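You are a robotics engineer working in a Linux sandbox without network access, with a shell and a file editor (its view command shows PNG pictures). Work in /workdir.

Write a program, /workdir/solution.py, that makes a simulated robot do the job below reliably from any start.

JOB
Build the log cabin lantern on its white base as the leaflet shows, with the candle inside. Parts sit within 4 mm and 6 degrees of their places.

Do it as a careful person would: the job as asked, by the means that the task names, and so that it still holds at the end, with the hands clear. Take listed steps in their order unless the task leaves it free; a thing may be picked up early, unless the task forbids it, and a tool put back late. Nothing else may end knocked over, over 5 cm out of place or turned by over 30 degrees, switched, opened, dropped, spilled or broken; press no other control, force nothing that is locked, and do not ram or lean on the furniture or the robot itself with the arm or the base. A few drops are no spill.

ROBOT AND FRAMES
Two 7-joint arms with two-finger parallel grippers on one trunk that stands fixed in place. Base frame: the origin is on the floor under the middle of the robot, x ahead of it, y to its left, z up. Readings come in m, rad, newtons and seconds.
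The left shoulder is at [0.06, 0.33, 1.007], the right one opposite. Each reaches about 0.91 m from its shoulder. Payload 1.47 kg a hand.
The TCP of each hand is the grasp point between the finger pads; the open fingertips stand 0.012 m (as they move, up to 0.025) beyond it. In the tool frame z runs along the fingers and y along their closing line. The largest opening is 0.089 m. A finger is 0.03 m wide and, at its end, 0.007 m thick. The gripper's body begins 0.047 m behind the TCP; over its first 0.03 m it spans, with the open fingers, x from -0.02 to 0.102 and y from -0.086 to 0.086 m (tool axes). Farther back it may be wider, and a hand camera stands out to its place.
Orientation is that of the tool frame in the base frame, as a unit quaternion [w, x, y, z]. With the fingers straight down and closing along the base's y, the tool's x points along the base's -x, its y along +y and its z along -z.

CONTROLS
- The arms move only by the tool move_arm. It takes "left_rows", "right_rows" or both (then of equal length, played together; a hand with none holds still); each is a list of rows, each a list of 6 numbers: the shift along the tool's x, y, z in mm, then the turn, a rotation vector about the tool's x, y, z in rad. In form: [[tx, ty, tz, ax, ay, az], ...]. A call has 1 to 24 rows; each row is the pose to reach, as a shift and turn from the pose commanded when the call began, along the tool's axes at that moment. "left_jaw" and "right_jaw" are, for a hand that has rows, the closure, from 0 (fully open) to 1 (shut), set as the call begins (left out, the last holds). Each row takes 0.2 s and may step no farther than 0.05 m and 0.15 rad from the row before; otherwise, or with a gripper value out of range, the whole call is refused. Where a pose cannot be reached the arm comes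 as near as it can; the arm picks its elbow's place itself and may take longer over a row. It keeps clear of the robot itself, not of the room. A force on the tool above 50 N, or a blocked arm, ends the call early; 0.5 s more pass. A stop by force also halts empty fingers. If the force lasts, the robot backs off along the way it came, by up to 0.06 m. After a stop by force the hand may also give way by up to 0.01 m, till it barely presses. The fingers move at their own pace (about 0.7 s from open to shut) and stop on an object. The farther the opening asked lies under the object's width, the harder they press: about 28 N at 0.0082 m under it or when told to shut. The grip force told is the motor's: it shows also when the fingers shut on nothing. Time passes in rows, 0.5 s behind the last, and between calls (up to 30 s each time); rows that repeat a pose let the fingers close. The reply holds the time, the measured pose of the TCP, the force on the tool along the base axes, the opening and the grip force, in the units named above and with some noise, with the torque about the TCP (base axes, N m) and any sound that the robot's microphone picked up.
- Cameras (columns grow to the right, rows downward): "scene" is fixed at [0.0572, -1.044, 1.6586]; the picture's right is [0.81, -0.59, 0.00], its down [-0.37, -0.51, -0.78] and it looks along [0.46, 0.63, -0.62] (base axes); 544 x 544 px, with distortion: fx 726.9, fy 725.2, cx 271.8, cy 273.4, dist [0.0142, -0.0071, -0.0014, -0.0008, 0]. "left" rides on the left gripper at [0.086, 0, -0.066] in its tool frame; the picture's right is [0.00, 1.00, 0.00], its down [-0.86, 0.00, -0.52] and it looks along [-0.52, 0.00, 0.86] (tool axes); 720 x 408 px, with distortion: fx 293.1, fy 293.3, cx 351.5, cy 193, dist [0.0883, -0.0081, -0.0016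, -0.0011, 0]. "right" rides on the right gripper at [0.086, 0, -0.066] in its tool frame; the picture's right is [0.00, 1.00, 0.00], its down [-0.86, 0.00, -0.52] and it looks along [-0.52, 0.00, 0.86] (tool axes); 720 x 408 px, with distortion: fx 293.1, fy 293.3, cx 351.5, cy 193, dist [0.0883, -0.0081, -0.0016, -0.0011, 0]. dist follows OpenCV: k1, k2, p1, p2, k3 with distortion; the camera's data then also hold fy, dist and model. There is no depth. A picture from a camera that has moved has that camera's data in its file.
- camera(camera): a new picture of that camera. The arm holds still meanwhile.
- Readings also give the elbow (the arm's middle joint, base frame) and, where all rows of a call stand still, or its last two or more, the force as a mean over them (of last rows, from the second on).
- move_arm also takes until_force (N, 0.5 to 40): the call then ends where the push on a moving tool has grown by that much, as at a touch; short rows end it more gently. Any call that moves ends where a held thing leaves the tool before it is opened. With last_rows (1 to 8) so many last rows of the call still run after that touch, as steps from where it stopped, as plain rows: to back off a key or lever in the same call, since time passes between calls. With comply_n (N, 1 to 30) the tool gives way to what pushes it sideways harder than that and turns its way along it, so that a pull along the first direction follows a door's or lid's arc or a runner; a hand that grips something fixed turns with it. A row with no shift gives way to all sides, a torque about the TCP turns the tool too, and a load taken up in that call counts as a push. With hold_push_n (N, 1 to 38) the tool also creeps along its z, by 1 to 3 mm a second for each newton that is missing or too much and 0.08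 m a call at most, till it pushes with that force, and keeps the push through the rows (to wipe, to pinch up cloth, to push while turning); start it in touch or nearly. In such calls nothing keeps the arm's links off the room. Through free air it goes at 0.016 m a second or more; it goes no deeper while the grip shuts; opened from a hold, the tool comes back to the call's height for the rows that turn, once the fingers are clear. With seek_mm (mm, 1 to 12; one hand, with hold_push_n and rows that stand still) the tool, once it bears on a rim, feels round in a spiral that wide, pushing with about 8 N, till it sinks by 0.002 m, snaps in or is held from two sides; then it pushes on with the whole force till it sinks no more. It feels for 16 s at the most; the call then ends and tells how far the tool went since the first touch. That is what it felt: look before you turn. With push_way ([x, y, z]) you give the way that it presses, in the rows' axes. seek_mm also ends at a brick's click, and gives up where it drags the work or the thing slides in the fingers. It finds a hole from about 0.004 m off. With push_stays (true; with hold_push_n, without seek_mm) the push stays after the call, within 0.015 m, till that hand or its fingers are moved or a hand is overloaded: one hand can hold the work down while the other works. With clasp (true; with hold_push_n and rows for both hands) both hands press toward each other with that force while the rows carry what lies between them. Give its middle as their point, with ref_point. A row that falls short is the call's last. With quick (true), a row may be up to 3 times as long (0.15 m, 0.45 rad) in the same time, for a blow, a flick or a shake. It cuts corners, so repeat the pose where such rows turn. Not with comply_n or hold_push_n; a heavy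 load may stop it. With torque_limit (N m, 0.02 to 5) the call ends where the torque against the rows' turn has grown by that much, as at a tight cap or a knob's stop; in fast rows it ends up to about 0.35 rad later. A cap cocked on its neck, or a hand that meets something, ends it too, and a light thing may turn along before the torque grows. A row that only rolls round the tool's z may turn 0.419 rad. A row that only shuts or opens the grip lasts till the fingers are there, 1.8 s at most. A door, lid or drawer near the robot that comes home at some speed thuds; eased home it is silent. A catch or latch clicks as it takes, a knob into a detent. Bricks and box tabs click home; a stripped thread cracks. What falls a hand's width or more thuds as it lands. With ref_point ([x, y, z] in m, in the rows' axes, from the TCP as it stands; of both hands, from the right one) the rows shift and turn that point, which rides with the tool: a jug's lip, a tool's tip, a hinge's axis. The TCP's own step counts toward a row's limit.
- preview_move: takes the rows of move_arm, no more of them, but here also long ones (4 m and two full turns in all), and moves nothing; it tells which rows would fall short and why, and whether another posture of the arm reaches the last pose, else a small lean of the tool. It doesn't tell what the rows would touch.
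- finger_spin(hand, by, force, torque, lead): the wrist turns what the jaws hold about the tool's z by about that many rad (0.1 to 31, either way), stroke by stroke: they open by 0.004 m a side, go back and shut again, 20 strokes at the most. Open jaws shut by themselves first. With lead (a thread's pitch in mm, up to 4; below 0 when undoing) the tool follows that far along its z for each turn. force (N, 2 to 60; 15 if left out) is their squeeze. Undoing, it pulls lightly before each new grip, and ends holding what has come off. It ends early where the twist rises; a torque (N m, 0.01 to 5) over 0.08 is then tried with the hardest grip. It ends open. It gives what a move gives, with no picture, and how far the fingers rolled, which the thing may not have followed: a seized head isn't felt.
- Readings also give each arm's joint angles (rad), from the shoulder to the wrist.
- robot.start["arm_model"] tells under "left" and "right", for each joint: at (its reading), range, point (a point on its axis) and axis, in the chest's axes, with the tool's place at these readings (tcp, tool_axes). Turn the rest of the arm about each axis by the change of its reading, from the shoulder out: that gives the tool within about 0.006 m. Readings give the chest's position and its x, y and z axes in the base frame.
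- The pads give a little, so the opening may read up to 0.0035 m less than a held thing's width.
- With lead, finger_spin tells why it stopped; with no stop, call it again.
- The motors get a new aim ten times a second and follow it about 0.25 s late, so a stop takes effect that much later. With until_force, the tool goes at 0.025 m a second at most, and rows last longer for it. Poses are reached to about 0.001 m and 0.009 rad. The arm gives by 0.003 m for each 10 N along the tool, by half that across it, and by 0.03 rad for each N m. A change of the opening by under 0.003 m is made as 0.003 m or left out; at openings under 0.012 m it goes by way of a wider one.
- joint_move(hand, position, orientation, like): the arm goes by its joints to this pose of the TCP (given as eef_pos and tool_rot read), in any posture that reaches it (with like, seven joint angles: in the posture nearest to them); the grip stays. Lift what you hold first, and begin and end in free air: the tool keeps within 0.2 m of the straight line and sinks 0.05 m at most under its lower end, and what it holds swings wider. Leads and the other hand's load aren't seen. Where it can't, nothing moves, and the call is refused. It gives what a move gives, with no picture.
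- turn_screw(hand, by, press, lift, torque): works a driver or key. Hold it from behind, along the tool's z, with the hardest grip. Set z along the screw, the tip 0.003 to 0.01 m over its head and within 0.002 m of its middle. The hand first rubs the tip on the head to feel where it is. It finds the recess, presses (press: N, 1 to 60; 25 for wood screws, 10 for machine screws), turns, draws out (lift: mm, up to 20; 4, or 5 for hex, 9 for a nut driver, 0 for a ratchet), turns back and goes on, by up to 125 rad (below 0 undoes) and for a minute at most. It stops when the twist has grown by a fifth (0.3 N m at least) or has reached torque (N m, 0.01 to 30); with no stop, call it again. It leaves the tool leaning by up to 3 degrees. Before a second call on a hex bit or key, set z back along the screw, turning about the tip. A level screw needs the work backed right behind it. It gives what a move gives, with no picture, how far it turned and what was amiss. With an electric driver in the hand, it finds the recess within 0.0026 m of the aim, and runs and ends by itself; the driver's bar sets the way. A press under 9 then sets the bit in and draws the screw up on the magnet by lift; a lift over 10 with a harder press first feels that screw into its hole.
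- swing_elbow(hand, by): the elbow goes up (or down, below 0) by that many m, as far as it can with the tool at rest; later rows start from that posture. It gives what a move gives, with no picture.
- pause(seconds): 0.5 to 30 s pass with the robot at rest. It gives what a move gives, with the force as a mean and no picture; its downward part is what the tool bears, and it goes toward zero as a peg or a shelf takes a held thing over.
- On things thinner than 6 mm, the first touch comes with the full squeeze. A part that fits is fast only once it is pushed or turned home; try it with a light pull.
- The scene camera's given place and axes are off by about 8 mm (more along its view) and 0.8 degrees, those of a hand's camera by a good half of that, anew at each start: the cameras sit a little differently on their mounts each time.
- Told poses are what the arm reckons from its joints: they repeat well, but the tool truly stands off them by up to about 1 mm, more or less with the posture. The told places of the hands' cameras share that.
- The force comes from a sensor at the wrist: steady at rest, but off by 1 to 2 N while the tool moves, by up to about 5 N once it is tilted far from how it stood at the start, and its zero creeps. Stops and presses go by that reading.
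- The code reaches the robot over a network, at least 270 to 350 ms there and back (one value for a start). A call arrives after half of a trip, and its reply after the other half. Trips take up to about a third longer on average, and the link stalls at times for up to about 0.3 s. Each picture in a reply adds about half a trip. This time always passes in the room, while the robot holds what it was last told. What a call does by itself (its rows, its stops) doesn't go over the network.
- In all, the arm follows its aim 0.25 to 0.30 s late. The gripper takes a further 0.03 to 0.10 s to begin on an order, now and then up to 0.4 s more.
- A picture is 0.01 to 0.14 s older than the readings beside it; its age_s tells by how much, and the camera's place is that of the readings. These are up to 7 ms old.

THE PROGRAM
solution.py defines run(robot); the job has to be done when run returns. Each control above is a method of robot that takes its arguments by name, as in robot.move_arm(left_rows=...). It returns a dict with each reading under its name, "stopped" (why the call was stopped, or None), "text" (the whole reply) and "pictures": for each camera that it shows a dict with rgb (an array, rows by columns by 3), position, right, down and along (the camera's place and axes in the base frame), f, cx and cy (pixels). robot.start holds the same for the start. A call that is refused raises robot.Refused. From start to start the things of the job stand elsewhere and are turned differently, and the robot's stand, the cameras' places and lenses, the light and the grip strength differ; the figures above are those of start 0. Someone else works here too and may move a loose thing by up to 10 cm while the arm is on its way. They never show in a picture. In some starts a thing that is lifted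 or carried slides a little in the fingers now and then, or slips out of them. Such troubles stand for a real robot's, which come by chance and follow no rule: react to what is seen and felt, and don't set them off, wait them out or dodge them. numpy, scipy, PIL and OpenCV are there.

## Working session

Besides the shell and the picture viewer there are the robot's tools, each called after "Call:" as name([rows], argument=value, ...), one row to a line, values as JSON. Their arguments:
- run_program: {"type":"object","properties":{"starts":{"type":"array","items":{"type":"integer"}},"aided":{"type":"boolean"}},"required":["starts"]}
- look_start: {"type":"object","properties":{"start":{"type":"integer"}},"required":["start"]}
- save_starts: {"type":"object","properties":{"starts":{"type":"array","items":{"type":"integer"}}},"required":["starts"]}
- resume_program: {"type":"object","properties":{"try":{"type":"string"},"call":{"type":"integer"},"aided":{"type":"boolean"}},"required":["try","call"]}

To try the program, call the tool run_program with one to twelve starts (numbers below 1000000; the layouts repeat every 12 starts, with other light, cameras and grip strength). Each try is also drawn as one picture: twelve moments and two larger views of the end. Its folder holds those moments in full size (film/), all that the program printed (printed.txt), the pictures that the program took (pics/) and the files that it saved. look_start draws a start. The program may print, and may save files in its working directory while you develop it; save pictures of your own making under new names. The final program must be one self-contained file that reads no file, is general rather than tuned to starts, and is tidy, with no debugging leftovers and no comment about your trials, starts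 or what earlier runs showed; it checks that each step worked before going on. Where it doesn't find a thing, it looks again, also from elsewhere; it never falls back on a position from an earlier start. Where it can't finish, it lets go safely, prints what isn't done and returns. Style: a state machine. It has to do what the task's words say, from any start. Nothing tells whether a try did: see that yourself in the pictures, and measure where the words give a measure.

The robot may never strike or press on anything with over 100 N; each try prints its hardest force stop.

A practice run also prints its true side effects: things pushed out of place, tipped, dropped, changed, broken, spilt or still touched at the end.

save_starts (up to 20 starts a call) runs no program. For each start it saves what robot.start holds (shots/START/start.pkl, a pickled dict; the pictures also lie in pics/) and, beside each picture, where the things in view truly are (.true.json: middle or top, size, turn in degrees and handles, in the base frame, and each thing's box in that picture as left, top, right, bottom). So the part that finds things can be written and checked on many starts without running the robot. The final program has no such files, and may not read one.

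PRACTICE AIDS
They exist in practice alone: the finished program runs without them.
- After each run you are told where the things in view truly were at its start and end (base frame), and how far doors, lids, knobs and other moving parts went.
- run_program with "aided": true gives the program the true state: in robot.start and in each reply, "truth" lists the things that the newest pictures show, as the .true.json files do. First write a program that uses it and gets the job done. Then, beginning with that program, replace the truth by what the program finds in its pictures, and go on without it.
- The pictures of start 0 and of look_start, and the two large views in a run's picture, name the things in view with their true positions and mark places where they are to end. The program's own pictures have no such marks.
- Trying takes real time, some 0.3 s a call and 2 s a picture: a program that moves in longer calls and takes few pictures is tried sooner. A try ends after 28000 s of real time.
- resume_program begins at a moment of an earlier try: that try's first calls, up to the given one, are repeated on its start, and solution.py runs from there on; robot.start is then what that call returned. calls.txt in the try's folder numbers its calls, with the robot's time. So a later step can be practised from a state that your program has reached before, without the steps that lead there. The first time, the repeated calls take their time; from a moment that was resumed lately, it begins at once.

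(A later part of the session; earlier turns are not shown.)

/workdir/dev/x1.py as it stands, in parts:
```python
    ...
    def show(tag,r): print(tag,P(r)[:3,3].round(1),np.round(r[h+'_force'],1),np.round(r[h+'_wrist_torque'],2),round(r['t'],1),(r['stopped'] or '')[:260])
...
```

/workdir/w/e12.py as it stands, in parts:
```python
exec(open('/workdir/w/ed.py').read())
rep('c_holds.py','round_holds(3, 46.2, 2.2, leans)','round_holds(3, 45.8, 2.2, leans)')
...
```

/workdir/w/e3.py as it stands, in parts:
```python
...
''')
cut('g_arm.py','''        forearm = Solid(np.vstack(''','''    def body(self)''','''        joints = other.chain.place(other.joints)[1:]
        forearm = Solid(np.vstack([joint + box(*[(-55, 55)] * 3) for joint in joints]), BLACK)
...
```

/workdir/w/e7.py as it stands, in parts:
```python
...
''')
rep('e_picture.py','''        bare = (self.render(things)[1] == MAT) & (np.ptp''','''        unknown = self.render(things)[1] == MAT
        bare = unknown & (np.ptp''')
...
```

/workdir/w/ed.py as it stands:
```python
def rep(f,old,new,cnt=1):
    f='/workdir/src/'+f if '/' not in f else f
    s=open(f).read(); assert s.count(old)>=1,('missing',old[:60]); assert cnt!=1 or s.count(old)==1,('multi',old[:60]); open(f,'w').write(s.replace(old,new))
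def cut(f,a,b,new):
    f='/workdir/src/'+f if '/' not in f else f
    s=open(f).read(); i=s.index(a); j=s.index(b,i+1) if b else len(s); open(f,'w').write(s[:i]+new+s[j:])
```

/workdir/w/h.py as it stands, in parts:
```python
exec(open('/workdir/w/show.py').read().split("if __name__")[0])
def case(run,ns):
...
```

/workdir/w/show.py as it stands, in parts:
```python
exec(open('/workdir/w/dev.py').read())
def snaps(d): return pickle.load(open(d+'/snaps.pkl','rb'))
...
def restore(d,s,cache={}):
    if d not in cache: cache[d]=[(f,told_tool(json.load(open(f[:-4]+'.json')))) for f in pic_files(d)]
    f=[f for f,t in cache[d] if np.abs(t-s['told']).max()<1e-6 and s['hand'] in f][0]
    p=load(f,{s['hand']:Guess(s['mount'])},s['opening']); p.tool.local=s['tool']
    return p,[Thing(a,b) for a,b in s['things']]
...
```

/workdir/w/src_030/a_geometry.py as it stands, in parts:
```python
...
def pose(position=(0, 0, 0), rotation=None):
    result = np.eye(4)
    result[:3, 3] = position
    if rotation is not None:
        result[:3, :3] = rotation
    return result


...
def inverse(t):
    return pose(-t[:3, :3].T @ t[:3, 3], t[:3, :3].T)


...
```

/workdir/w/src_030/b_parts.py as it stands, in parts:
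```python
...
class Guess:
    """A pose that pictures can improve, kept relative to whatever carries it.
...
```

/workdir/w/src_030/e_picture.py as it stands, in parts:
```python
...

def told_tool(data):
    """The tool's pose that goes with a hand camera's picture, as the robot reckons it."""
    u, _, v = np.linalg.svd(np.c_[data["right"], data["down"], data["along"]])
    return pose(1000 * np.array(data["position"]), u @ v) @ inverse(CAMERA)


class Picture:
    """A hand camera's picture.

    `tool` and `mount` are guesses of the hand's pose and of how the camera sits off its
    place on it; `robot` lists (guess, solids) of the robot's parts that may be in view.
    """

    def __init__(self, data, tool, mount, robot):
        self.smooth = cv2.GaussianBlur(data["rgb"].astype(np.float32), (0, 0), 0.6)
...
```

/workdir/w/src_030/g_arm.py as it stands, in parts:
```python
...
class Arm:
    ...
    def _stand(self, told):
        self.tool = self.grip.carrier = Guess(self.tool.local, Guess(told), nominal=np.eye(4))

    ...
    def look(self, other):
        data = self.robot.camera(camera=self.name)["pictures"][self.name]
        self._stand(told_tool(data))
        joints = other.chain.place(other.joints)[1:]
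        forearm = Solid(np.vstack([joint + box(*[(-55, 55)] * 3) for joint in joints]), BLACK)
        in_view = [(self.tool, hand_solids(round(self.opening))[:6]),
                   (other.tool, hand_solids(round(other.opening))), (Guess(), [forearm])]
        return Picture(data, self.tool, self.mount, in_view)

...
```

```bash
cd /workdir; cat w/dev.py; cat src/h_plan.py
```

```text
import json,glob,os,pickle,time,re,sys
for f in sorted(glob.glob('/workdir/src/*.py')): exec(compile(open(f).read(),f,'exec'))
np.set_printoptions(precision=2,suppress=True,linewidth=170,legacy='1.25')
def load(f,mounts,opening=88.8):
    f=f.replace('.png','')
    d=json.load(open(f+'.json')); d['rgb']=cv2.imread(f+'.png')[:,:,::-1].copy()
    t=Guess(carrier=Guess(told_tool(d)),nominal=np.eye(4))
    p=Picture(d,t,mounts['left' if 'left' in f else 'right'],[(t,hand_solids(round(opening))[:6])]); p.name=f; p.rgb=d['rgb']
    return p
def draw(p,things,f=1,crop=None,gamma=0.8):
    im=cv2.resize((255*(p.rgb[:,:,::-1]/255.)**gamma).astype(np.uint8),None,fx=f,fy=f,interpolation=cv2.INTER_CUBIC)
    if things:
      for t,i in zip(things,p.outlines(things)):
        for u in p.pixels(apply(t.pose,t.shape.points[i]))[0]:
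            x,y=np.round((u+.5)*f-.5).astype(int); im[y:y+1+(f>1.5),x:x+1+(f>1.5)]=(255,255,0)
    if crop: im=im[int(crop[2]*f):int(crop[3]*f),int(crop[0]*f):int(crop[1]*f)]
    return im
def sheet(ims,out='/workdir/w/a.png',w=1440):
    rows=[[]]
    for im in ims:
        if rows[-1] and sum(r.shape[1] for r in rows[-1])+im.shape[1]>w: rows.append([])
        rows[-1].append(im)
    R=[]
    for row in rows:
        o=np.zeros((max(r.shape[0] for r in row),w,3),np.uint8); x=0
        for r in row: o[:r.shape[0],x:x+r.shape[1]]=r[:,:w]; x+=r.shape[1]
        R.append(o)
    cv2.imwrite(out,np.vstack(R))
NAMES={'cabin base':'base','battery candle':'candle','long dark log':'dark log','long pale log':'pale log','short log':'short log','gable':'gable','ridge beam':'ridge','roof board':'board'}
def P(x,y,yaw,z=740): return pose((x,y,z))@turn(EZ,yaw)
def truth(k):
    out=[]
    for f in sorted(glob.glob('/workdir/shots/%d/pics/*.true.json'%(k%12))):
        for t in json.load(open(f))['things']:
            if t['name'] not in NAMES: continue
            c=1000*np.array(t['centre'])
            if not any(np.hypot(*(o.pose[:2,3]-c[:2]))<3 for o in out): out.append(Thing(NAMES[t['name']],P(c[0],c[1],t['yaw'])))
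    return out
def survey_pics(k):
    M={h:Guess(nominal=np.eye(4)) for h in('left','right')}
    return [load(f,M) for f in sorted(glob.glob('/workdir/runs/010_start%d/pics/*.png'%k)) if 'scene' not in f],M
def tw(t): return (to_twist(t)*[1,1,1,57.3,57.3,57.3]).round(1)


# --------------------------------------------------------------------------------------
# Planning: free ways for the arm, and transfers of a part
# --------------------------------------------------------------------------------------

PLAY = 9  # how much wider than a part the fingers open to take it or let it go
LIFT = 40
SAG = {"gable": 30, "tree": 18, "ridge": 10}  # how far a part can slide down and still be held


class Room:
    """The table and some things on it, as obstacles."""

    FAR = 40.0

    def __init__(self, things):
        self.clouds = [apply(thing.pose, thing.shape.cloud) for thing in things]
        self.middles = np.array([thing.middle for thing in things]).reshape(-1, 3)
        self.radii = np.array([thing.shape.radius for thing in things])

    def _near(self, middles, radii, limit):
        spans = np.linalg.norm(self.middles[:, None] - middles, axis=2) - self.radii[:, None] - radii
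        return np.vstack([np.zeros((0, 3))] + [self.clouds[i] for i in np.flatnonzero(spans.min(1) < limit)])

    def gap(self, place, solids, limit=FAR, table=True):
        """The least distance from the solids, at this pose, to anything; at most the limit."""
        middles, radii = np.array([s.middle for s in solids]), np.array([s.radius for s in solids])
        corners = np.vstack([s.corners for s in solids])
        points = apply(inverse(place), self._near(apply(place, middles), radii, limit))
        points = points[np.all((points > corners.min(0) - limit) & (points < corners.max(0) + limit), 1)]
        least = min(limit, apply(place, corners)[:, 2].min() - TABLE) if table else limit
        for solid in solids:
            close = points[np.sum((points - solid.middle) ** 2, 1) < (solid.radius + max(least, 0)) ** 2]
            least = min(least, solid.distance(close).min(initial=limit))
        return least

    def forearm_gap(self, elbow, wrist):
        middles = np.linspace(wrist, elbow, 8)
        points = self._near(middles, np.full(8, 60), self.FAR)[::4]
        spans = np.linalg.norm(points[:, None] - middles, axis=2)
        return min(spans.min(initial=np.inf), middles[:, 2].min() - TABLE) - 60


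class Router:
    """Finds postures to pass through, by the joints, with the hand and its load clear of the room."""

    LEVERS = np.array([700, 700, 450, 450, 330, 330, 130])

    def __init__(self, room, arm, load=None, margin=18):
        self.room, self.chain, self.margin = room, arm.chain, margin
        self.hand, self.load = hand_solids(round(arm.opening)), load
        self.in_hand = load and inverse(arm.tool.pose) @ load.pose

    def gap(self, joints):
        tool, elbow, wrist = self.chain.place(joints)
        gaps = [self.room.gap(tool, self.hand), self.room.forearm_gap(elbow, wrist)]
        if self.load:
            gaps += [self.room.gap(shifted(tool @ self.in_hand, -sag * EZ), self.load.shape.solids)
                     for sag in {0, SAG.get(self.load.kind, 0)}]
        return min(gaps)

    def length(self, start, end):
        """The farthest that any point of the hand can go between two postures."""
        return np.abs(end - start) @ self.LEVERS

    def clear(self, start, end):
        """Whether the way keeps the margin; near an end it may be as close as that end is."""
        length, done = self.length(start, end) + 1, 0
        first, last = self.gap(start), self.gap(end)
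        while done < length:
            needed = min(self.margin, first + 0.04 * done, last + 0.04 * (length - done)) - 2
            room = self.gap(start + (end - start) * done / length) - needed
            if room < 0:
                return False
            done += 12 + 1.5 * room
        return True

    def withdrawn(self, joints, lowest):
        """Free postures near this one, with the tool raised over that height and drawn toward the shoulder."""
        tool, found = self.chain.place(joints)[0], []
        inward = unit((self.chain.shoulder - tool[:3, 3]) * [1, 1, 0])
        for rise, pull in itertools.product((30, 60, 100, 160, 250), (0, 80, 170)):
            high = shifted(tool, max(lowest + rise - tool[2, 3], 0) * EZ + pull * inward)
            high = shifted(high, max(14 - self.chain.spare(high), 0) * 1.3 * inward)
            posture = self.chain.posture(high, joints, 6)[0]
            if posture is not None and self.length(joints, posture) > 20 and self.gap(posture) > self.margin:
                found.append(posture)
        return found

    def halfway(self, start, end):
        """Free postures about halfway between two, with the tool raised."""
        a, b = (self.chain.place(joints)[0] for joints in (start, end))
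        turned_half = self.chain.place((start + end) / 2)[0][:3, :3]
        tools = [pose((a + b)[:3, 3] / 2 + rise * EZ, rotation)
                 for rise in (80, 200) for rotation in (between(a, b, 0.5)[:3, :3], turned_half)]
        postures = [self.chain.posture(tool, (start + end) / 2, 3)[0] for tool in tools]
        return [joints for joints in postures if joints is not None and self.gap(joints) > self.margin]

    def sidestep(self, joints):
        """The posture itself or, in a tight place, one beside it that has more room."""
        if self.gap(joints) > self.margin:
            return joints
        tool = self.chain.place(joints)[0]
        beside = [self.chain.posture(shifted(tool, way), joints, 10)[0] for way in circle(35, 10, sides=8)]
        return max([joints] + [q for q in beside if q is not None and self.clear(joints, q)], key=self.gap)

    def roundabout(self, start, end):
        """A route that steps aside where its ends are tight."""
        first, last = self.sidestep(start), self.sidestep(end)
        middle = None if first is start and last is end else self.route(first, last)
        return middle and [first] * (first is not start) + middle + [end] * (last is not end)

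    def route(self, start, end):
        """The postures to go through, the end included; None where no way was found."""
        if self.clear(start, end):
            return [end]
        lowest = min(self.chain.place(joints)[0][2, 3] for joints in (start, end))
        ups, downs = ([[]] + [[q] for q in self.withdrawn(joints, lowest)] for joints in (start, end))
        ways = [[start, *up, *down, end] for up in ups for down in downs][1:]
        ways += [[start, *up, middle, *down, end]
                 for middle in self.halfway(start, end) for up in ups for down in downs]
        known = {}
        for way in sorted(ways, key=lambda way: sum(200 + self.length(a, b) for a, b in zip(way, way[1:]))):
            for a, b in sorted(zip(way, way[1:]), key=lambda leg: self.length(*leg)):
                if (id(a), id(b)) not in known:
                    known[id(a), id(b)] = self.clear(a, b)
                if not known[id(a), id(b)]:
                    break
            else:
                return way[1:]
        return None


@dataclass
class Access:
    """How a hand gets to a part's place: the tool's pose there, and the poses and postures
    in free air from which it comes and to which it goes, empty and loaded."""

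    tool: np.ndarray
    strain: float
    empty: np.ndarray
    empty_joints: np.ndarray
    loaded: np.ndarray
    loaded_joints: np.ndarray
    aloft: bool


@dataclass(eq=False)
class Transfer:
    planner: "Planner"
    part: Thing
    arm: Arm
    hold: np.ndarray
    width: float
    pick: Access
    goal: np.ndarray
    drop: Access
    cost: float


def cheapest(plans):
    return min(filter(None, plans), key=lambda plan: plan.cost, default=None)


class Planner:
    """Plans transfers of one part among the other things, unlike those that have failed.

    The part is not laid down near the point `shun`.
    """

    def __init__(self, arms, part, others, mat, failed, shun=None):
        self.arms, self.part, self.others, self.mat, self.failed = arms, part, others, mat, failed
        self.room, self.shun = Room(others), shun

    @staticmethod
    def rough_costs(arm, places, holds):
        """For each place and hold: the strain by reach and view alone; inf where the table is in the way."""
        tools = places[:, None] @ holds.tools
        lowest = np.empty(tools.shape[:2])
        for width in np.unique(holds.widths):
            corners = np.vstack([s.corners for s in hand_solids(round(width))[:4] + hand_solids(round(width))[6:8]])
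            rows = tools[:, holds.widths == width, 2]
            lowest[:, holds.widths == width] = (rows[..., :3] @ corners.T).min(-1) + rows[..., 3]
        spare = arm.chain.spare(tools)
        costs = stretch(spare) + (np.maximum(70 - tools[..., 2, :3] @ CAMERA[:3, 3], 0) / 30) ** 2
        return np.where((spare > 6) & (lowest > TABLE + 0.3), costs, np.inf)

    def access(self, arm, place, hold, width, near=None, aloft=False):
        """None where the hand cannot take or leave the part at this place with this hold."""
        tool, hand = place @ hold, hand_solids(round(min(width + PLAY, WIDEST)))
        room = Room([Thing(self.part.kind, place)])
        if self.room.gap(tool, hand[:4], 9) < (8 if aloft else 0.2) or room.gap(tool, hand[4:], 6) < 3:
            return None
        leeway = self.room.gap(tool, hand[4:], 16)
        if leeway < (12 if aloft else 4):
            return None
        joints, strain = arm.chain.posture(tool, near, 0.15)
        if joints is None or self.room.forearm_gap(*arm.chain.place(joints)[1:]) < 10:
            return None
        lift = 0 if aloft else LIFT + SAG.get(self.part.kind, 0)
        loaded = shifted(tool, lift * EZ)
        loaded_joints, loaded_strain = arm.chain.posture(loaded, joints, 10)
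        if loaded_joints is None or np.abs(loaded_joints - joints).max() > 0.6:
            return None
        if min(self.room.gap(shifted(tool, share * lift * EZ), hand, 3) for share in (0.25, 0.6, 1)) < 1:
            return None
        upward, wanted = unit(EZ - tool[2, 1] * tool[:3, 1]), 25 if aloft else 12
        for way in (-tool[:3, 2],) if aloft else (upward, unit(upward - tool[:3, 2]), -tool[:3, 2]):
            for distance in range(10, 120, 10):
                empty = shifted(tool, distance * way)
                gap = min(r.gap(empty, hand, wanted + 2) for r in (room, self.room))
                if gap < 1.5 or gap > wanted:
                    break
            empty_joints, empty_strain = arm.chain.posture(empty, joints, 10) if gap > wanted else (None, 0)
            if empty_joints is not None and np.abs(empty_joints - joints).max() < 0.6:
                strain = max(strain, loaded_strain, empty_strain) + ((16 - leeway) / 5) ** 2
                return Access(tool, strain, empty, empty_joints, loaded, loaded_joints, aloft)
        return None

    def best(self, start, goals, extras, holds, vet=lambda transfer, index: 0.0, aloft=(False, False), arms=None):
        """The cheapest transfer from the start to one of the goals, each of which has an extra cost.

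        `vet` gives the further cost of a transfer that has been found to the goal of that index.
        `aloft` tells whether the start and the goals are places in the air.
        """
        options, arms = [], arms or self.arms
        for number, arm in enumerate(arms):
            at_start = self.rough_costs(arm, start[None], holds)[0] + holds.costs
            for failure in (plan for plan in self.failed if plan.arm is arm):
                tools = start @ holds.tools
                near = np.linalg.norm(tools[:, :3, 3] - failure.pick.tool[:3, 3], axis=1) < 50
                at_start += 3 * (near & (np.sum(tools[:, :3, :3] * failure.pick.tool[:3, :3], (1, 2)) > 2.8))
            usable = np.argsort(at_start)[:np.isfinite(at_start).sum()]
            turns = np.arccos(np.clip((np.sum(goals[:, :3, :3] * start[:3, :3], (1, 2)) - 1) / 2, -1, 1))
            costs = self.rough_costs(arm, goals, holds.only(usable)) + at_start[usable]
            costs += (extras + 0.1 * turns ** 2)[:, None]
            goal, hold = np.nonzero(np.isfinite(costs))
            options.append(np.c_[costs[goal, hold], np.full(len(goal), number), goal, usable[hold]])
        options = np.vstack(options)
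        picks, misses, best, checks = {}, Counter(), None, 800
        for cost, *indices in options[np.argsort(options[:, 0])]:
            number, goal, index = map(int, indices)
            arm, hold, width = arms[number], holds.tools[index], holds.widths[index]
            if checks < 0 or (best and cost > best.cost - 0.3):
                break
            if (number, index) not in picks:
                picks[number, index], checks = self.access(arm, start, hold, width, None, aloft[0]), checks - 0.3
            pick = picks[number, index]
            if pick is None or misses[number, index] > 40:
                continue
            drop, checks = self.access(arm, goals[goal], hold, width, pick.loaded_joints, aloft[1]), checks - 1
            misses[number, index] += 1
            if drop:
                cost += 0.5 * (pick.strain + drop.strain)
                cost += 0.1 * np.abs(pick.loaded_joints - drop.loaded_joints).max() ** 2
                transfer = Transfer(self, self.part, arm, hold, width, pick, goals[goal], drop, cost)
                if best is None or cost < best.cost:
                    transfer.cost += vet(transfer, goal)
                if transfer.cost < (best.cost if best else np.inf):
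                    best, checks = transfer, min(checks, 100)
        return best

    def direct(self, start, seat):
        holds, goals = holds_at(self.part.kind, start), seat @ symmetries_of(self.part.kind)
        return self.best(start, goals, np.zeros(len(goals)), holds.only(holds.exact))

    def free_places(self, rest, near):
        """Some poses on the mat, of the part lying like this, with room round them; and their costs."""
        room = 2 * ndimage.distance_transform_edt(height_map(self.others) <= TABLE)
        spots, places, costs = box(range(520, 800, 20), range(-600, 601, 20), [TABLE]), [], []
        for yaw in range(0, 360, 30):
            lying = turn(EZ, yaw) @ rest
            points = spots[:, None] + apply(lying, self.part.shape.skin[:60])
            gaps = room[cells_of(points)].min(1)
            cost = np.linalg.norm(spots - near, axis=1) / 300 + np.maximum(60 - gaps, 0) / 25
            cost[(gaps < 22) | ~within(points, self.mat, 25).all(1)] = np.inf
            if self.shun is not None:
                cost += 3 * (np.linalg.norm(spots - self.shun, axis=1) < 220)
            for _ in range(6):
                if np.isfinite(cost.min()):
                    places.append(shifted(lying, spots[cost.argmin()]))
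                    costs.append(cost.min())
                    cost[np.linalg.norm(spots - spots[cost.argmin()], axis=1) < 70] = np.inf
        return np.array(places).reshape(-1, 4, 4), np.array(costs)

    @cached_property
    def upright_places(self):
        return self.free_places(np.eye(4), self.part.middle)

    def aside(self):
        """A transfer that sets the part upright on a free place of the mat."""
        return self.best(self.part.pose, *self.upright_places, holds_at(self.part.kind, self.part.pose))

    def nearer(self):
        """A transfer that lays the part, as it lies now, where it is easier to reach."""
        start, rests = self.part.pose, rests_of(self.part.kind)
        rest = rests[np.argmax(rests[:, 2, :3] @ start[2, :3])]
        places, extras = self.free_places(rest, (600, start[1, 3], TABLE))
        return self.best(start, places, 3 * extras, holds_at(self.part.kind, start))

    def slid(self, x):
        """A transfer that draws the part over the mat toward the robot, as near to that x as there is room."""
        start, solids = self.part.pose, self.part.shape.solids
        room = Room([other for other in self.others if other.carrier is not self.part])
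        needed = room.gap(start, solids, 16, False) - 1
        shifts = np.array([shift for shift in box(range(-150, -19, 10), range(-40, 41, 20), [0])
                           if all(room.gap(shifted(start, share * shift), solids, 16, False) > needed
                                  for share in (0.25, 0.5, 0.75, 1))]).reshape(-1, 3)
        places = np.array([shifted(start, shift) for shift in shifts]).reshape(-1, 4, 4)
        extras = np.abs(places[:, 0, 3] - x) / 10 + np.abs(shifts[:, 1]) / 40
        return self.best(start, places, extras, holds_of(self.part.kind))

    def taken_over(self, taker, place, hand):
        """A transfer out of another hand, which holds the part at this place, to the mat."""
        planner = Planner([taker], self.part, self.others + [hand], self.mat, self.failed)
        return planner.best(place, *self.upright_places, holds_of(self.part.kind), aloft=(True, False))

    def handed(self):
        """A transfer to a place in the air, from which the other hand can set the part upright on the mat."""
        start, shape, plans = self.part.pose, self.part.shape, []
        for giver, taker in itertools.permutations(self.arms):
            def vet(first, _):
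                hand = Thing("hand", first.drop.tool, hand_shape(round(first.width)))
                second = self.taken_over(taker, first.goal, hand)
                return second.cost if second else np.inf

            places = np.array([pose(spot) @ turn(EX, tilt * giver.side) @ turn(EZ, yaw) @ pose(-shape.middle)
                               for spot in box((570, 630), (-200, 0, 200), (870, 920, 980))
                               for tilt in (0, 35, 70) for yaw in range(0, 360, 30)])
            places = places[[self.room.gap(place, shape.solids, 50) > 45 for place in places]]
            extras = (places[:, 2, :3] @ shape.middle + places[:, 2, 3] - 870) / 80
            plans.append(self.best(start, places, extras, holds_at(self.part.kind, start), vet, (False, True), [giver]))
        return cheapest(plans)

    def staged(self, seat, spare_seats):
        """A transfer to a place (on the mat, or a spare seat) from which the part can go to its seat."""
        kind, start = self.part.kind, self.part.pose
        twins = symmetries_of(kind)
        places, extras = self.upright_places
        if len(spare_seats):
            places = np.vstack([places] + [place @ twins for place in spare_seats])
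            extras = np.r_[extras, np.zeros(len(places) - len(extras))]
        onward = np.full(len(places), np.inf)
        holds = holds_of(kind).only(holds_of(kind).exact)
        for arm in self.arms:
            at_seat = self.rough_costs(arm, seat @ twins, holds).min(0) + holds.costs
            usable = np.argsort(at_seat)[:400]
            for twin in twins[::len(twins) // 2] if kind in ROUND else twins:
                costs = self.rough_costs(arm, places @ twin, holds.only(usable)) + at_seat[usable]
                onward = np.minimum(onward, costs.min(1, initial=np.inf))
        places, extras, onward = (array[np.isfinite(onward)] for array in (places, extras, onward))

        @lru_cache(maxsize=None)
        def further(index):
            second = self.direct(places[index], seat)
            return second.cost - onward[index] if second else np.inf

        return self.best(start, places, 3 + extras + onward, holds_at(kind, start), lambda _, index: further(index))
```

```bash
cd /workdir; cat src/d_chain.py; cat w/t71.py; ls runs | tail -30
```

```text
# --------------------------------------------------------------------------------------
# The robot's body: the hand's solids and the postures of an arm
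# --------------------------------------------------------------------------------------

WIDEST = 88.8
CAMERA = pose((86, 0, -66)) @ turn(EY, -31.08) @ turn(EZ, 90)


def fingertip(opening):
    """How far the fingertips stand beyond the TCP; the fingers swing on links."""
    return np.sqrt(64.7 ** 2 - (opening / 2 - 5.5) ** 2) - 39.7


@lru_cache(maxsize=None)
def hand_solids(opening):
    """The hand in the tool frame; the fingers' six solids come first."""
    tip, y = fingertip(opening), opening / 2
    link = [(y + 2, tip - 38), (y + 17, tip - 43), (y + 36, tip - 57),
            (y + 52 - opening / 10, tip - 62 - opening / 5), (50, -90), (min(y + 2, 20), -52)]
    finger = [box((-15, 15), (y, y + 7), (tip - 40, tip)),
              box((-9, 9), (y + 7, y + 12.5), (tip - 42, tip - 9)),
              np.array([(x, y, z) for x in (-14, 14) for y, z in link])]
    body = np.vstack([box((-x, x), (-y, y), [z]) for x, y, z in
                      ((22, 42, -47), (28, 53, -60), (35, 53, -120), (39, 44, -160))])
    camera = apply(CAMERA, box((-15, 15), (-15, 15), (-31, 0)))
    bracket = np.vstack([box((28, 40), (-8, 8), (-135, -112)), box((80, 90), (-8, 8), (-95, -84))])
    return [Solid(points, BLACK) for points in
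            [part * [1, side, 1] for part in finger for side in (-1, 1)]
            + [body, camera, bracket, box((-57, -28), (-18, 18), (-127, -78)),
               turned([(53, -160), (48, -297)], sides=10)]]


@lru_cache(maxsize=None)
def hand_shape(opening):
    return Shape(hand_solids(opening))


def about_axis(axis, angles):
    return Rotation.from_rotvec(np.outer(angles, axis)).as_matrix()


class Chain:
    """An arm whose joints, at zero readings, alternate between the chest's z and y axes."""

    def __init__(self, model, chest, side):
        self.range, self.side = np.array(model["range"]), side
        self.points, self.axes, carry = [], [], chest
        for point, axis, reading in zip(1000 * np.array(model["point"]), model["axis"], model["at"]):
            self.points.append(apply(carry, point))
            self.axes.append(carry[:3, :3] @ unit(np.array(axis)))
            carry = carry @ pose(point) @ turn(axis, -np.degrees(reading)) @ pose(-point)
        self.tool = carry @ pose(1000 * np.array(model["tcp"]), np.array(model["tool_axes"]).T)
        self.signs = np.sign(np.sum(self.axes, axis=1))
        self.shoulder = self.points[1]
        self.upper, self.fore = self.points[3] - self.shoulder, self.points[5] - self.points[3]
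        self.wrist = apply(inverse(self.tool), self.points[5])
        self.length = np.linalg.norm(self.upper) + np.linalg.norm(self.fore)

    def place(self, joints):
        """The tool's pose, the elbow and the wrist at these joint angles."""
        carry, points = np.eye(4), []
        for point, axis, angle in zip(self.points, self.axes, joints):
            points.append(apply(carry, point))
            carry = carry @ pose(point) @ turn(axis, np.degrees(angle)) @ pose(-point)
        return carry @ self.tool, points[3], points[5]

    def spare(self, tools):
        """About how much farther the arm could stretch than these tool poses need."""
        way = tools[..., :3, 3] + self.wrist[2] * tools[..., :3, 2] - self.shoulder
        along = np.sum(way * tools[..., :3, 2], -1)
        across = np.sqrt(np.maximum(np.sum(way * way, -1) - along ** 2, 0))
        return self.length - np.hypot(along, across - np.hypot(*self.wrist[:2]))

    def postures(self, tool):
        """Joint angles that reach the pose, with each one's elbow swing and spare length."""
        last = np.tile(np.radians(np.arange(-168, 168.1, 1.5)), 2)
        branch = np.repeat([-1, 1], len(last) // 2)
        hand = tool[:3, :3] @ self.tool[:3, :3].T @ about_axis(EZ, -last)
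        way = tool[:3, 3] + hand @ (self.points[5] - self.tool[:3, 3]) - self.shoulder
        span, line = np.linalg.norm(way, axis=1), unit(way)
        a, b = np.linalg.norm(self.upper), np.linalg.norm(self.fore)
        bend = np.arccos(np.clip((span ** 2 - a * a - b * b) / (2 * a * b), -1, 1))
        elbow = bend + np.arctan2(*self.upper[::2]) - np.arctan2(*self.fore[::2])
        slant = np.arctan2(*self.upper[::2]) + np.arctan2(b * np.sin(bend), a + b * np.cos(bend))
        hinge = hand[:, :, 1]
        share = np.sum(hinge * line, 1)
        across = hinge - share[:, None] * line
        cosine = -share / np.tan(elbow - slant) / np.maximum(np.linalg.norm(across, axis=1), 1e-9)
        sine = branch * np.sqrt(np.maximum(1 - cosine ** 2, 0))
        inward = cosine[:, None] * unit(across) + sine[:, None] * np.cross(line, unit(across))
        upper = np.stack([inward, np.cross(line, inward), line], 2) @ about_axis(EY, -slant)
        wrist = (upper @ about_axis(EY, elbow)).transpose(0, 2, 1) @ hand
        joints = self.signs * np.c_[
            np.arctan2(upper[:, 1, 2], upper[:, 0, 2]), np.arccos(np.clip(upper[:, 2, 2], -1, 1)),
            np.arctan2(upper[:, 2, 1], -upper[:, 2, 0]), elbow, np.arctan2(-wrist[:, 0, 1], wrist[:, 1, 1]),
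            np.arctan2(-wrist[:, 2, 0], wrist[:, 2, 2]), last]
        outward = self.side * unit(np.cross(EZ, line))
        swing = np.degrees(np.arctan2(-np.sum(inward * outward, 1), -inward[:, 2] / np.hypot(*line.T[:2])))
        real = (np.abs(cosine) <= 1) & (span < self.length - 3)
        real &= np.all((joints > self.range[:, 0] + 0.1) & (joints < self.range[:, 1] - 0.1), axis=1)
        return joints[real], swing[real], (self.length - span)[real]

    def posture(self, tool, near=None, weight=0.0):
        """The easiest posture for the pose and its strain; (None, inf) where there is none.

        With `near`, the way from those joint angles counts too, by that weight.
        """
        joints, swing, spare = self.postures(tool)
        if not len(joints):
            return None, np.inf
        margin = np.minimum(joints - self.range[:, 0], self.range[:, 1] - joints)
        strain = ((swing - 30) / 50) ** 2 + stretch(spare) + (np.maximum(0.6 - margin, 0) ** 2).sum(1) * 8
        strain += 15 * np.maximum(0.5 - joints[:, 5], 0) ** 2 + 4 * np.maximum(0.4 - joints[:, 1], 0) ** 2
        strain += np.maximum(np.abs(joints[:, 4]) - 1.8, 0) ** 2
        best = np.argmin(strain if near is None else strain + weight * np.sum((joints - near) ** 2, 1))
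        return joints[best], strain[best]


def stretch(spare):
    """The strain of an arm that has so little length to spare."""
    return (np.maximum(30 - spare, 0) / 14) ** 2
exec(open('/workdir/w/h.py').read())
for d in sorted(glob.glob('/workdir/shots/*'),key=lambda d:int(d.split('/')[-1])):
    s=pickle.load(open(d+'/start.pkl','rb')); o=[]
    for h in('left','right'):
        R=Rotation.from_quat(np.roll(s[h+'_tool_rot'],-1)).as_matrix(); t=pose(1000*np.array(s[h+'_eef_pos']),R)
        o.append(to_twist(inverse(t)@told_tool(s['pictures'][h]))*[1,1,1,57.3,57.3,57.3])
    print(d.split('/')[-1],*o)
print(s['left_tool_rot'],s['left_eef_pos'],{k:v for k,v in s['pictures']['left'].items() if k!='rgb'})
025_start14
025_start15
025_start16
025_start17
026_start12
026_start16
026_start18
026_start19
027_start12
027_start16
027_start18
027_start19
028_start16
028_start18
028_start19
029_start12
029_start16
029_start17
029_start20
030_start100
030_start101
030_start102
030_start103
030_start104
030_start105
030_start106
030_start107
031_start103
032_start103
033_start103
```

```bash
cd /workdir; export OMP_NUM_THREADS=1; python3 w/t71.py | cut -c1-220; grep -n "def find_mount" -A32 src/f_search.py; ls runs/030_start107 | head -20; head -30 runs/030_start107/calls.txt | cut -c1-200
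```

```text
0 [ 0.3  -0.34 -0.9   0.04  0.    0.06] [ 0.57 -0.22 -0.24  0.   -0.03  0.03]
1 [ 1.07  0.49 -1.34  0.02 -0.03  0.01] [ 0.53 -0.25 -0.36 -0.02  0.03  0.02]
2 [ 0.42  0.79 -1.78 -0.02 -0.1   0.02] [ 0.19  0.14 -0.02 -0.04 -0.13 -0.02]
3 [ 0.8  -0.28 -1.65 -0.13  0.06 -0.05] [ 0.41  0.09  0.21 -0.08  0.01 -0.12]
4 [ 0.43  0.24 -1.   -0.03 -0.06 -0.07] [ 0.32  0.23 -0.01  0.02 -0.07 -0.08]
5 [ 0.32 -0.63 -1.61  0.04 -0.07 -0.06] [ 0.51  0.19  0.28  0.04 -0.08 -0.07]
6 [ 0.04  0.3   0.55  0.06  0.04 -0.09] [ 0.77 -0.27 -0.03  0.03 -0.02 -0.04]
7 [ 0.78  0.13 -1.06  0.06 -0.1  -0.05] [ 0.33 -0.35 -0.12  0.02 -0.03  0.04]
8 [-0.4  -0.48 -1.03  0.01 -0.08  0.05] [ 0.17  0.04 -0.08  0.04 -0.12  0.03]
9 [-0.12 -0.55  0.04 -0.01 -0.1  -0.08] [ 0.31  0.33 -0.15  0.04 -0.16 -0.1 ]
10 [ 0.81  0.14 -1.41 -0.01 -0.08 -0.  ] [ 0.48 -0.06 -0.12 -0.   -0.01  0.04]
11 [ 0.99  0.33 -1.25 -0.04 -0.1   0.01] [ 0.1   0.09 -0.26 -0.07 -0.06  0.04]
106 [ 0.95 -0.6  -1.71  0.03 -0.09 -0.15] [ 0.18  0.09  0.14 -0.02 -0.1  -0.04]
107 [-2.    0.18  3.5   0.03  0.    0.06] [ 0.55 -0.28 -0.    0.02 -0.02  0.04]
[0.0, 0.0, 1.0, 0.0] [0.4424, 0.1359, 1.0544] {'position': array([0.36, 0.14, 1.12]), 'right': array([ 0.,  1., -0.]), 'down': array([ 0.86, -0.  ,  0.52]), 'along': array([ 0.52, -0.  , -0.86]), 'f': 293.1, 'cx': 351.5,
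93:def find_mount(picture):
94-    """Sets how far the camera is shifted on its hand, from the open fingers in its picture."""
95-    fingers = Thing("fingers", picture.tool.pose, Shape(hand_solids(WIDEST)[:4]))
96-    robot, picture.robot = picture.robot, []
97-    fit([picture], [fingers], {picture.mount: spread(4, 0.01)}, (40, 30, 20, 12, 8, 4, 3))
98-    picture.robot, picture.mount.nominal = robot, picture.mount.local
99-
100-
101-class Search:
102-    """Judges poses of a part against pictures, given the other things that are known."""
103-
104-    chance = np.random.default_rng(0)
105-
106-    def __init__(self, pictures, known):
107-        self.pictures, self.known = pictures, list(known)
108-        self.drawn = [picture.render(known)[:2] for picture in pictures]
109-
110-    def add(self, thing):
111-        self.known.append(thing)
112-        for picture, (depth, colour) in zip(self.pictures, self.drawn):
113-            new_depth, new_colour, _ = picture.render([thing])
114-            colour[new_depth < depth] = new_colour[new_depth < depth]
115-            np.minimum(depth, new_depth, out=depth)
116-
117-    def colour_score(self, shape, poses, count=160):
118-        """How well each pose's skin matches unexplained colour, and how many views' worth of it shows.
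119-
120-        Grey stands out from the mat only where it faces up, and shaded white or cream looks like it.
121-        """
122-        skin, facing, colours = shape.skin[:count], shape.facing[:count], shape.colours[:count]
123-        total, seen = np.zeros((2, len(poses)))
124-        for picture, (depth, colour) in zip(self.pictures, self.drawn):
125-            into = (inverse(picture.pose) @ poses).astype(np.float32)
calls.txt
film
film.png
log.txt
pics
printed.txt
snaps.pkl
solution.py
state_022.pkl
state_037.pkl
state_045.pkl
state_065.pkl
state_085.pkl
state_093.pkl
state_108.pkl
state_121.pkl
state_129.pkl
state_145.pkl
state_192.pkl
state_200.pkl
1 3.1 s joint_move
2 6.6 s joint_move
3 6.9 s camera
4 9.5 s joint_move
5 13.1 s joint_move
6 13.5 s camera
7 15.0 s joint_move
8 20.8 s joint_move
9 21.2 s camera
10 23.4 s joint_move
11 23.7 s camera
12 26.8 s joint_move
13 29.1 s joint_move
14 29.5 s camera
15 34.2 s joint_move
16 35.9 s joint_move
17 36.3 s camera
18 37.8 s joint_move
19 41.9 s joint_move
20 42.3 s camera
21 44.9 s joint_move
22 45.3 s camera
23 76.6 s move_arm
24 79.3 s joint_move
25 80.5 s joint_move
26 80.8 s camera
27 84.2 s move_arm
28 85.5 s move_arm
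29 87.6 s move_arm
30 89.2 s joint_move
```

```bash
cd /workdir; cp -r src w/src_030b; cat > w/e1.py <<'EOF'
exec(open('/workdir/w/ed.py').read())
cut('e_picture.py','def told_tool(data):','class Picture:','')
rep('g_arm.py','''        data = self.robot.camera(camera=self.name)["pictures"][self.name]
        self._stand(told_tool(data))
''','''        """A picture of the hand's camera, whose axes tell the tool's turn more finely than the readings do."""
        reply = self.robot.camera(camera=self.name)
        data = reply["pictures"][self.name]
        u, _, v = np.linalg.svd(np.c_[data["right"], data["down"], data["along"]])
        self._stand(pose(1000 * np.array(reply[f"{self.name}_eef_pos"]), u @ v @ CAMERA[:3, :3].T))
''')
rep('/workdir/w/dev.py','def load(f,mounts','''def told_tool(data):
    u, _, v = np.linalg.svd(np.c_[data["right"], data["down"], data["along"]])
    return pose(1000 * np.array(data["position"]), u @ v) @ inverse(CAMERA)
def load(f,mounts''')
rep('/workdir/w/show.py',"""    f=[f for f,t in cache[d] if np.abs(t-s['told']).max()<1e-6 and s['hand'] in f][0]
    p=load(f,{s['hand']:Guess(s['mount'])},s['opening']); p.tool.local=s['tool']""",
"""    f=min([(np.abs(t-s['told']).max(),f) for f,t in cache[d] if np.abs(t-s['told'])[:3,:3].max()<1e-7 and s['hand'] in f])[1]
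    p=load(f,{s['hand']:Guess(s['mount'])},s['opening']); p.tool.local=s['tool']; p.tool.carrier.local=s['told']""")
EOF
python3 w/e1.py; cat src/a_geometry.py | sed -n 1,220p
```

```text
import itertools
from collections import Counter
from dataclasses import dataclass
from functools import cached_property, lru_cache

import cv2
import numpy as np
from scipy import ndimage
from scipy.spatial import ConvexHull
from scipy.spatial.transform import Rotation

# --------------------------------------------------------------------------------------
# Poses (4 x 4 matrices; all lengths in this program are in mm)
# --------------------------------------------------------------------------------------

EX, EY, EZ = np.eye(3)


def unit(v):
    return v / np.maximum(np.linalg.norm(v, axis=-1, keepdims=True), 1e-12)


def pose(position=(0, 0, 0), rotation=None):
    result = np.eye(4)
    result[:3, 3] = position
    if rotation is not None:
        result[:3, :3] = rotation
    return result


def turn(axis, degrees):
    return pose(rotation=cv2.Rodrigues(np.radians(degrees) * np.asarray(axis, float))[0])


def inverse(t):
    return pose(-t[:3, :3].T @ t[:3, 3], t[:3, :3].T)


def apply(t, points):
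    return points @ t[:3, :3].T + t[:3, 3]


def to_twist(t):
    """A pose as its shift (mm) and its rotation vector (rad)."""
    return np.r_[t[:3, 3], Rotation.from_matrix(t[:3, :3]).as_rotvec()]


def from_twist(twist):
    return pose(twist[:3], cv2.Rodrigues(np.array(twist[3:], float))[0])


def from_twists(twists):
    result = np.tile(np.eye(4), (len(twists), 1, 1))
    result[:, :3, :3], result[:, :3, 3] = Rotation.from_rotvec(twists[:, 3:]).as_matrix(), twists[:, :3]
    return result


def spread(shift, degrees):
    """Sizes of a twist's six parts, from mm and degrees (one number or three of each)."""
    return np.r_[np.broadcast_to(shift, 3), np.radians(np.broadcast_to(degrees, 3))]


def between(a, b, share):
    return a @ from_twist(share * to_twist(inverse(a) @ b))


def apart(a, b):
    """Distance (mm) and angle (degrees) between two poses."""
    cosine = (np.sum(a[:3, :3] * b[:3, :3]) - 1) / 2
    return np.linalg.norm(a[:3, 3] - b[:3, 3]), np.degrees(np.arccos(np.clip(cosine, -1, 1)))


def shifted(t, by):
    return pose(by) @ t


def heading(t):
    return np.degrees(np.arctan2(t[1, 0], t[0, 0]))


# --------------------------------------------------------------------------------------
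# Shapes: unions of convex solids, with the edges that a camera can see on them
# --------------------------------------------------------------------------------------

MAT, WHITE, PALE, DARK, RED, GREEN, CREAM, GREY, BLACK = range(9)


class Solid:
    """The convex hull of some points, in one colour."""

    def __init__(self, points, colour):
        points = np.asarray(points, float)
        hull = ConvexHull(points)
        _, first, face = np.unique(np.round(hull.equations, 4) + 0.0, axis=0,
                                   return_index=True, return_inverse=True)
        face = face.ravel()
        self.colour = colour
        self.corners = points[hull.vertices]
        self.normals, self.offsets = hull.equations[first, :3], hull.equations[first, 3]
        self.middle = (self.corners.min(0) + self.corners.max(0)) / 2
        self.radius = np.linalg.norm(self.corners - self.middle, axis=1).max()
        self._points, self._hull, self._face = points, hull, face

    def edges(self):
        """Each edge's two ends and the normals of the two faces that meet there."""
        hull, face = self._hull, self._face
        return [(*self._points[np.delete(hull.simplices[i], k)], *self.normals[face[[i, j]]])
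                for i, beside in enumerate(hull.neighbors) for k, j in enumerate(beside)
                if j > i and face[i] != face[j]]

    def scatter(self, area, chance):
        """Points all over the surface, one for each such area, beside their normals."""
        a, b, c = self._points[self._hull.simplices].transpose(1, 0, 2)
        sizes = np.linalg.norm(np.cross(b - a, c - a), axis=1) / 2
        i = np.searchsorted(np.cumsum(sizes), np.arange(area / 2, sizes.sum(), area))
        u, v = np.sort(chance.random((2, len(i), 1)), axis=0)
        return np.c_[u * a[i] + (v - u) * b[i] + (1 - v) * c[i], self.normals[self._face[i]]]

    def distance(self, points):
        """Signed distance of points from the solid (a little short beside its edges)."""
        return (points @ self.normals.T + self.offsets).max(-1)

    def entry(self, eye, rays, skin=0.0):
        """Where each ray from the eye enters the solid, in ray lengths (inf where it misses)."""
        rate = rays @ self.normals.T
        rate[np.abs(rate) < 1e-9] = 1e-9
        cut = -(self.normals @ eye + self.offsets - skin) / rate
        near = np.where(rate < 0, cut, -np.inf).max(1)
        far = np.where(rate > 0, cut, np.inf).min(1)
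        return np.where((near < far) & (far > 0), near, np.inf)


class Shape:
    """Solids, and marks (closed lines on a face, each with that face's normal).
    Of a rounded shape only the contour shows.

    Its edge points and skin points are shuffled, so the first few of them are a fair sample.
    """

    SPACING = 2.0
    SHARP = np.cos(np.radians(35))

    def __init__(self, solids, marks=(), rounded=False):
        self.solids = solids
        self.corners = np.vstack([s.corners for s in solids])
        self.middle = (self.corners.min(0) + self.corners.max(0)) / 2
        self.radius = np.linalg.norm(self.corners - self.middle, axis=1).max()
        rows = [self._true_edges(solid) for solid in solids]
        for line, normal in marks:
            samples = self._sample([(a, b, normal, normal) for a, b in zip(line, np.roll(line, 1, 0))])
            rows.append(np.c_[samples, np.ones(len(samples)), np.full(len(samples), BLACK)])
        chance = np.random.default_rng(0)
        rows = chance.permutation(np.vstack(rows))
        self.points, self.tangents, self.left, self.right = np.split(rows[:, :12], 4, axis=1)
        self.sharp, self.edge_colours = (rows[:, 12] > 0) & (not rounded), rows[:, 13].astype(int)
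        rows = []
        for solid in solids:
            skin = solid.scatter(max(3, self.radius / 10), chance)
            bare = self.distance(skin[:, :3] + 0.3 * skin[:, 3:]) > 0.1
            rows.append(np.c_[skin, np.full(len(skin), solid.colour)][bare])
        rows = chance.permutation(np.vstack(rows))
        self.skin, self.facing, self.colours = rows[:, :3], rows[:, 3:6], rows[:, 6].astype(int)
        self.colour = np.bincount(self.colours).argmax()
        self.cloud = np.vstack([self.corners, self.points[self.sharp][::2], self.skin[::2]])

    def _sample(self, edges):
        rows = []
        for a, b, left, right in edges:
            count = max(1, round(np.linalg.norm(b - a) / self.SPACING))
            points = a + np.outer((np.arange(count) + 0.5) / count, b - a)
            rows.append(np.c_[points, np.tile(np.r_[unit(b - a), left, right], (count, 1))])
        return np.vstack(rows)

    def _true_edges(self, solid):
        """The solid's edges, less those that a neighbour buries or continues flush."""
        rows = self._sample(solid.edges())
        points, left, right = rows[:, :3], rows[:, 6:9], rows[:, 9:12]
        sharp = np.sum(left * right, 1) < self.SHARP
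        others = [s for s in self.solids if s is not solid]
        kin = [s for s in others if s.colour == solid.colour]

        def filled(way, among):
            probes = points + 0.25 * unit(way)
            return np.any([s.distance(probes) < 0 for s in among] + [np.zeros(len(points), bool)], axis=0)

        outside = filled(left + right, others)
        flush = (filled(left - 0.4 * right, kin) | filled(right - 0.4 * left, kin)) & ~outside
        buried = filled(left - right, others) & filled(right - left, others) & outside
        keep = np.where(sharp, ~flush & ~buried, ~outside)
        return np.c_[rows, sharp, np.full(len(rows), solid.colour)][keep]

    def distance(self, points):
        return np.min([s.distance(points) for s in self.solids], axis=0)


def box(x, y, z):
    return np.array(list(itertools.product(x, y, z)), float)


def rounded_box(x, y, z, radius):
    angles = np.radians([0, 30, 60, 90])
    ball = radius * np.array([(np.cos(a) * np.cos(b), np.sin(a) * np.cos(b), np.sin(b))
                              for a in angles for b in angles[:3]] + [(0, 0, 1)])
    signs = box(*[(-1, 1)] * 3)
    return np.vstack([corner + sign * (ball - radius) for corner, sign in zip(box(x, y, z), signs)])


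def circle(radius, z, at=(0, 0), sides=32):
    a = np.arange(sides) * 2 * np.pi / sides
    return np.c_[at[0] + radius * np.cos(a), at[1] + radius * np.sin(a), np.full(sides, z)]


def turned(profile, at=(0, 0), sides=32):
    """Points of a round body from its (radius, z) profile."""
    return np.vstack([circle(radius, z, at, sides) for radius, z in profile])


def prism(profile, half):
    """Points of a slab with this (x, z) profile."""
    return np.array([(x, y, z) for x, z in profile for y in (-half, half)], float)
```

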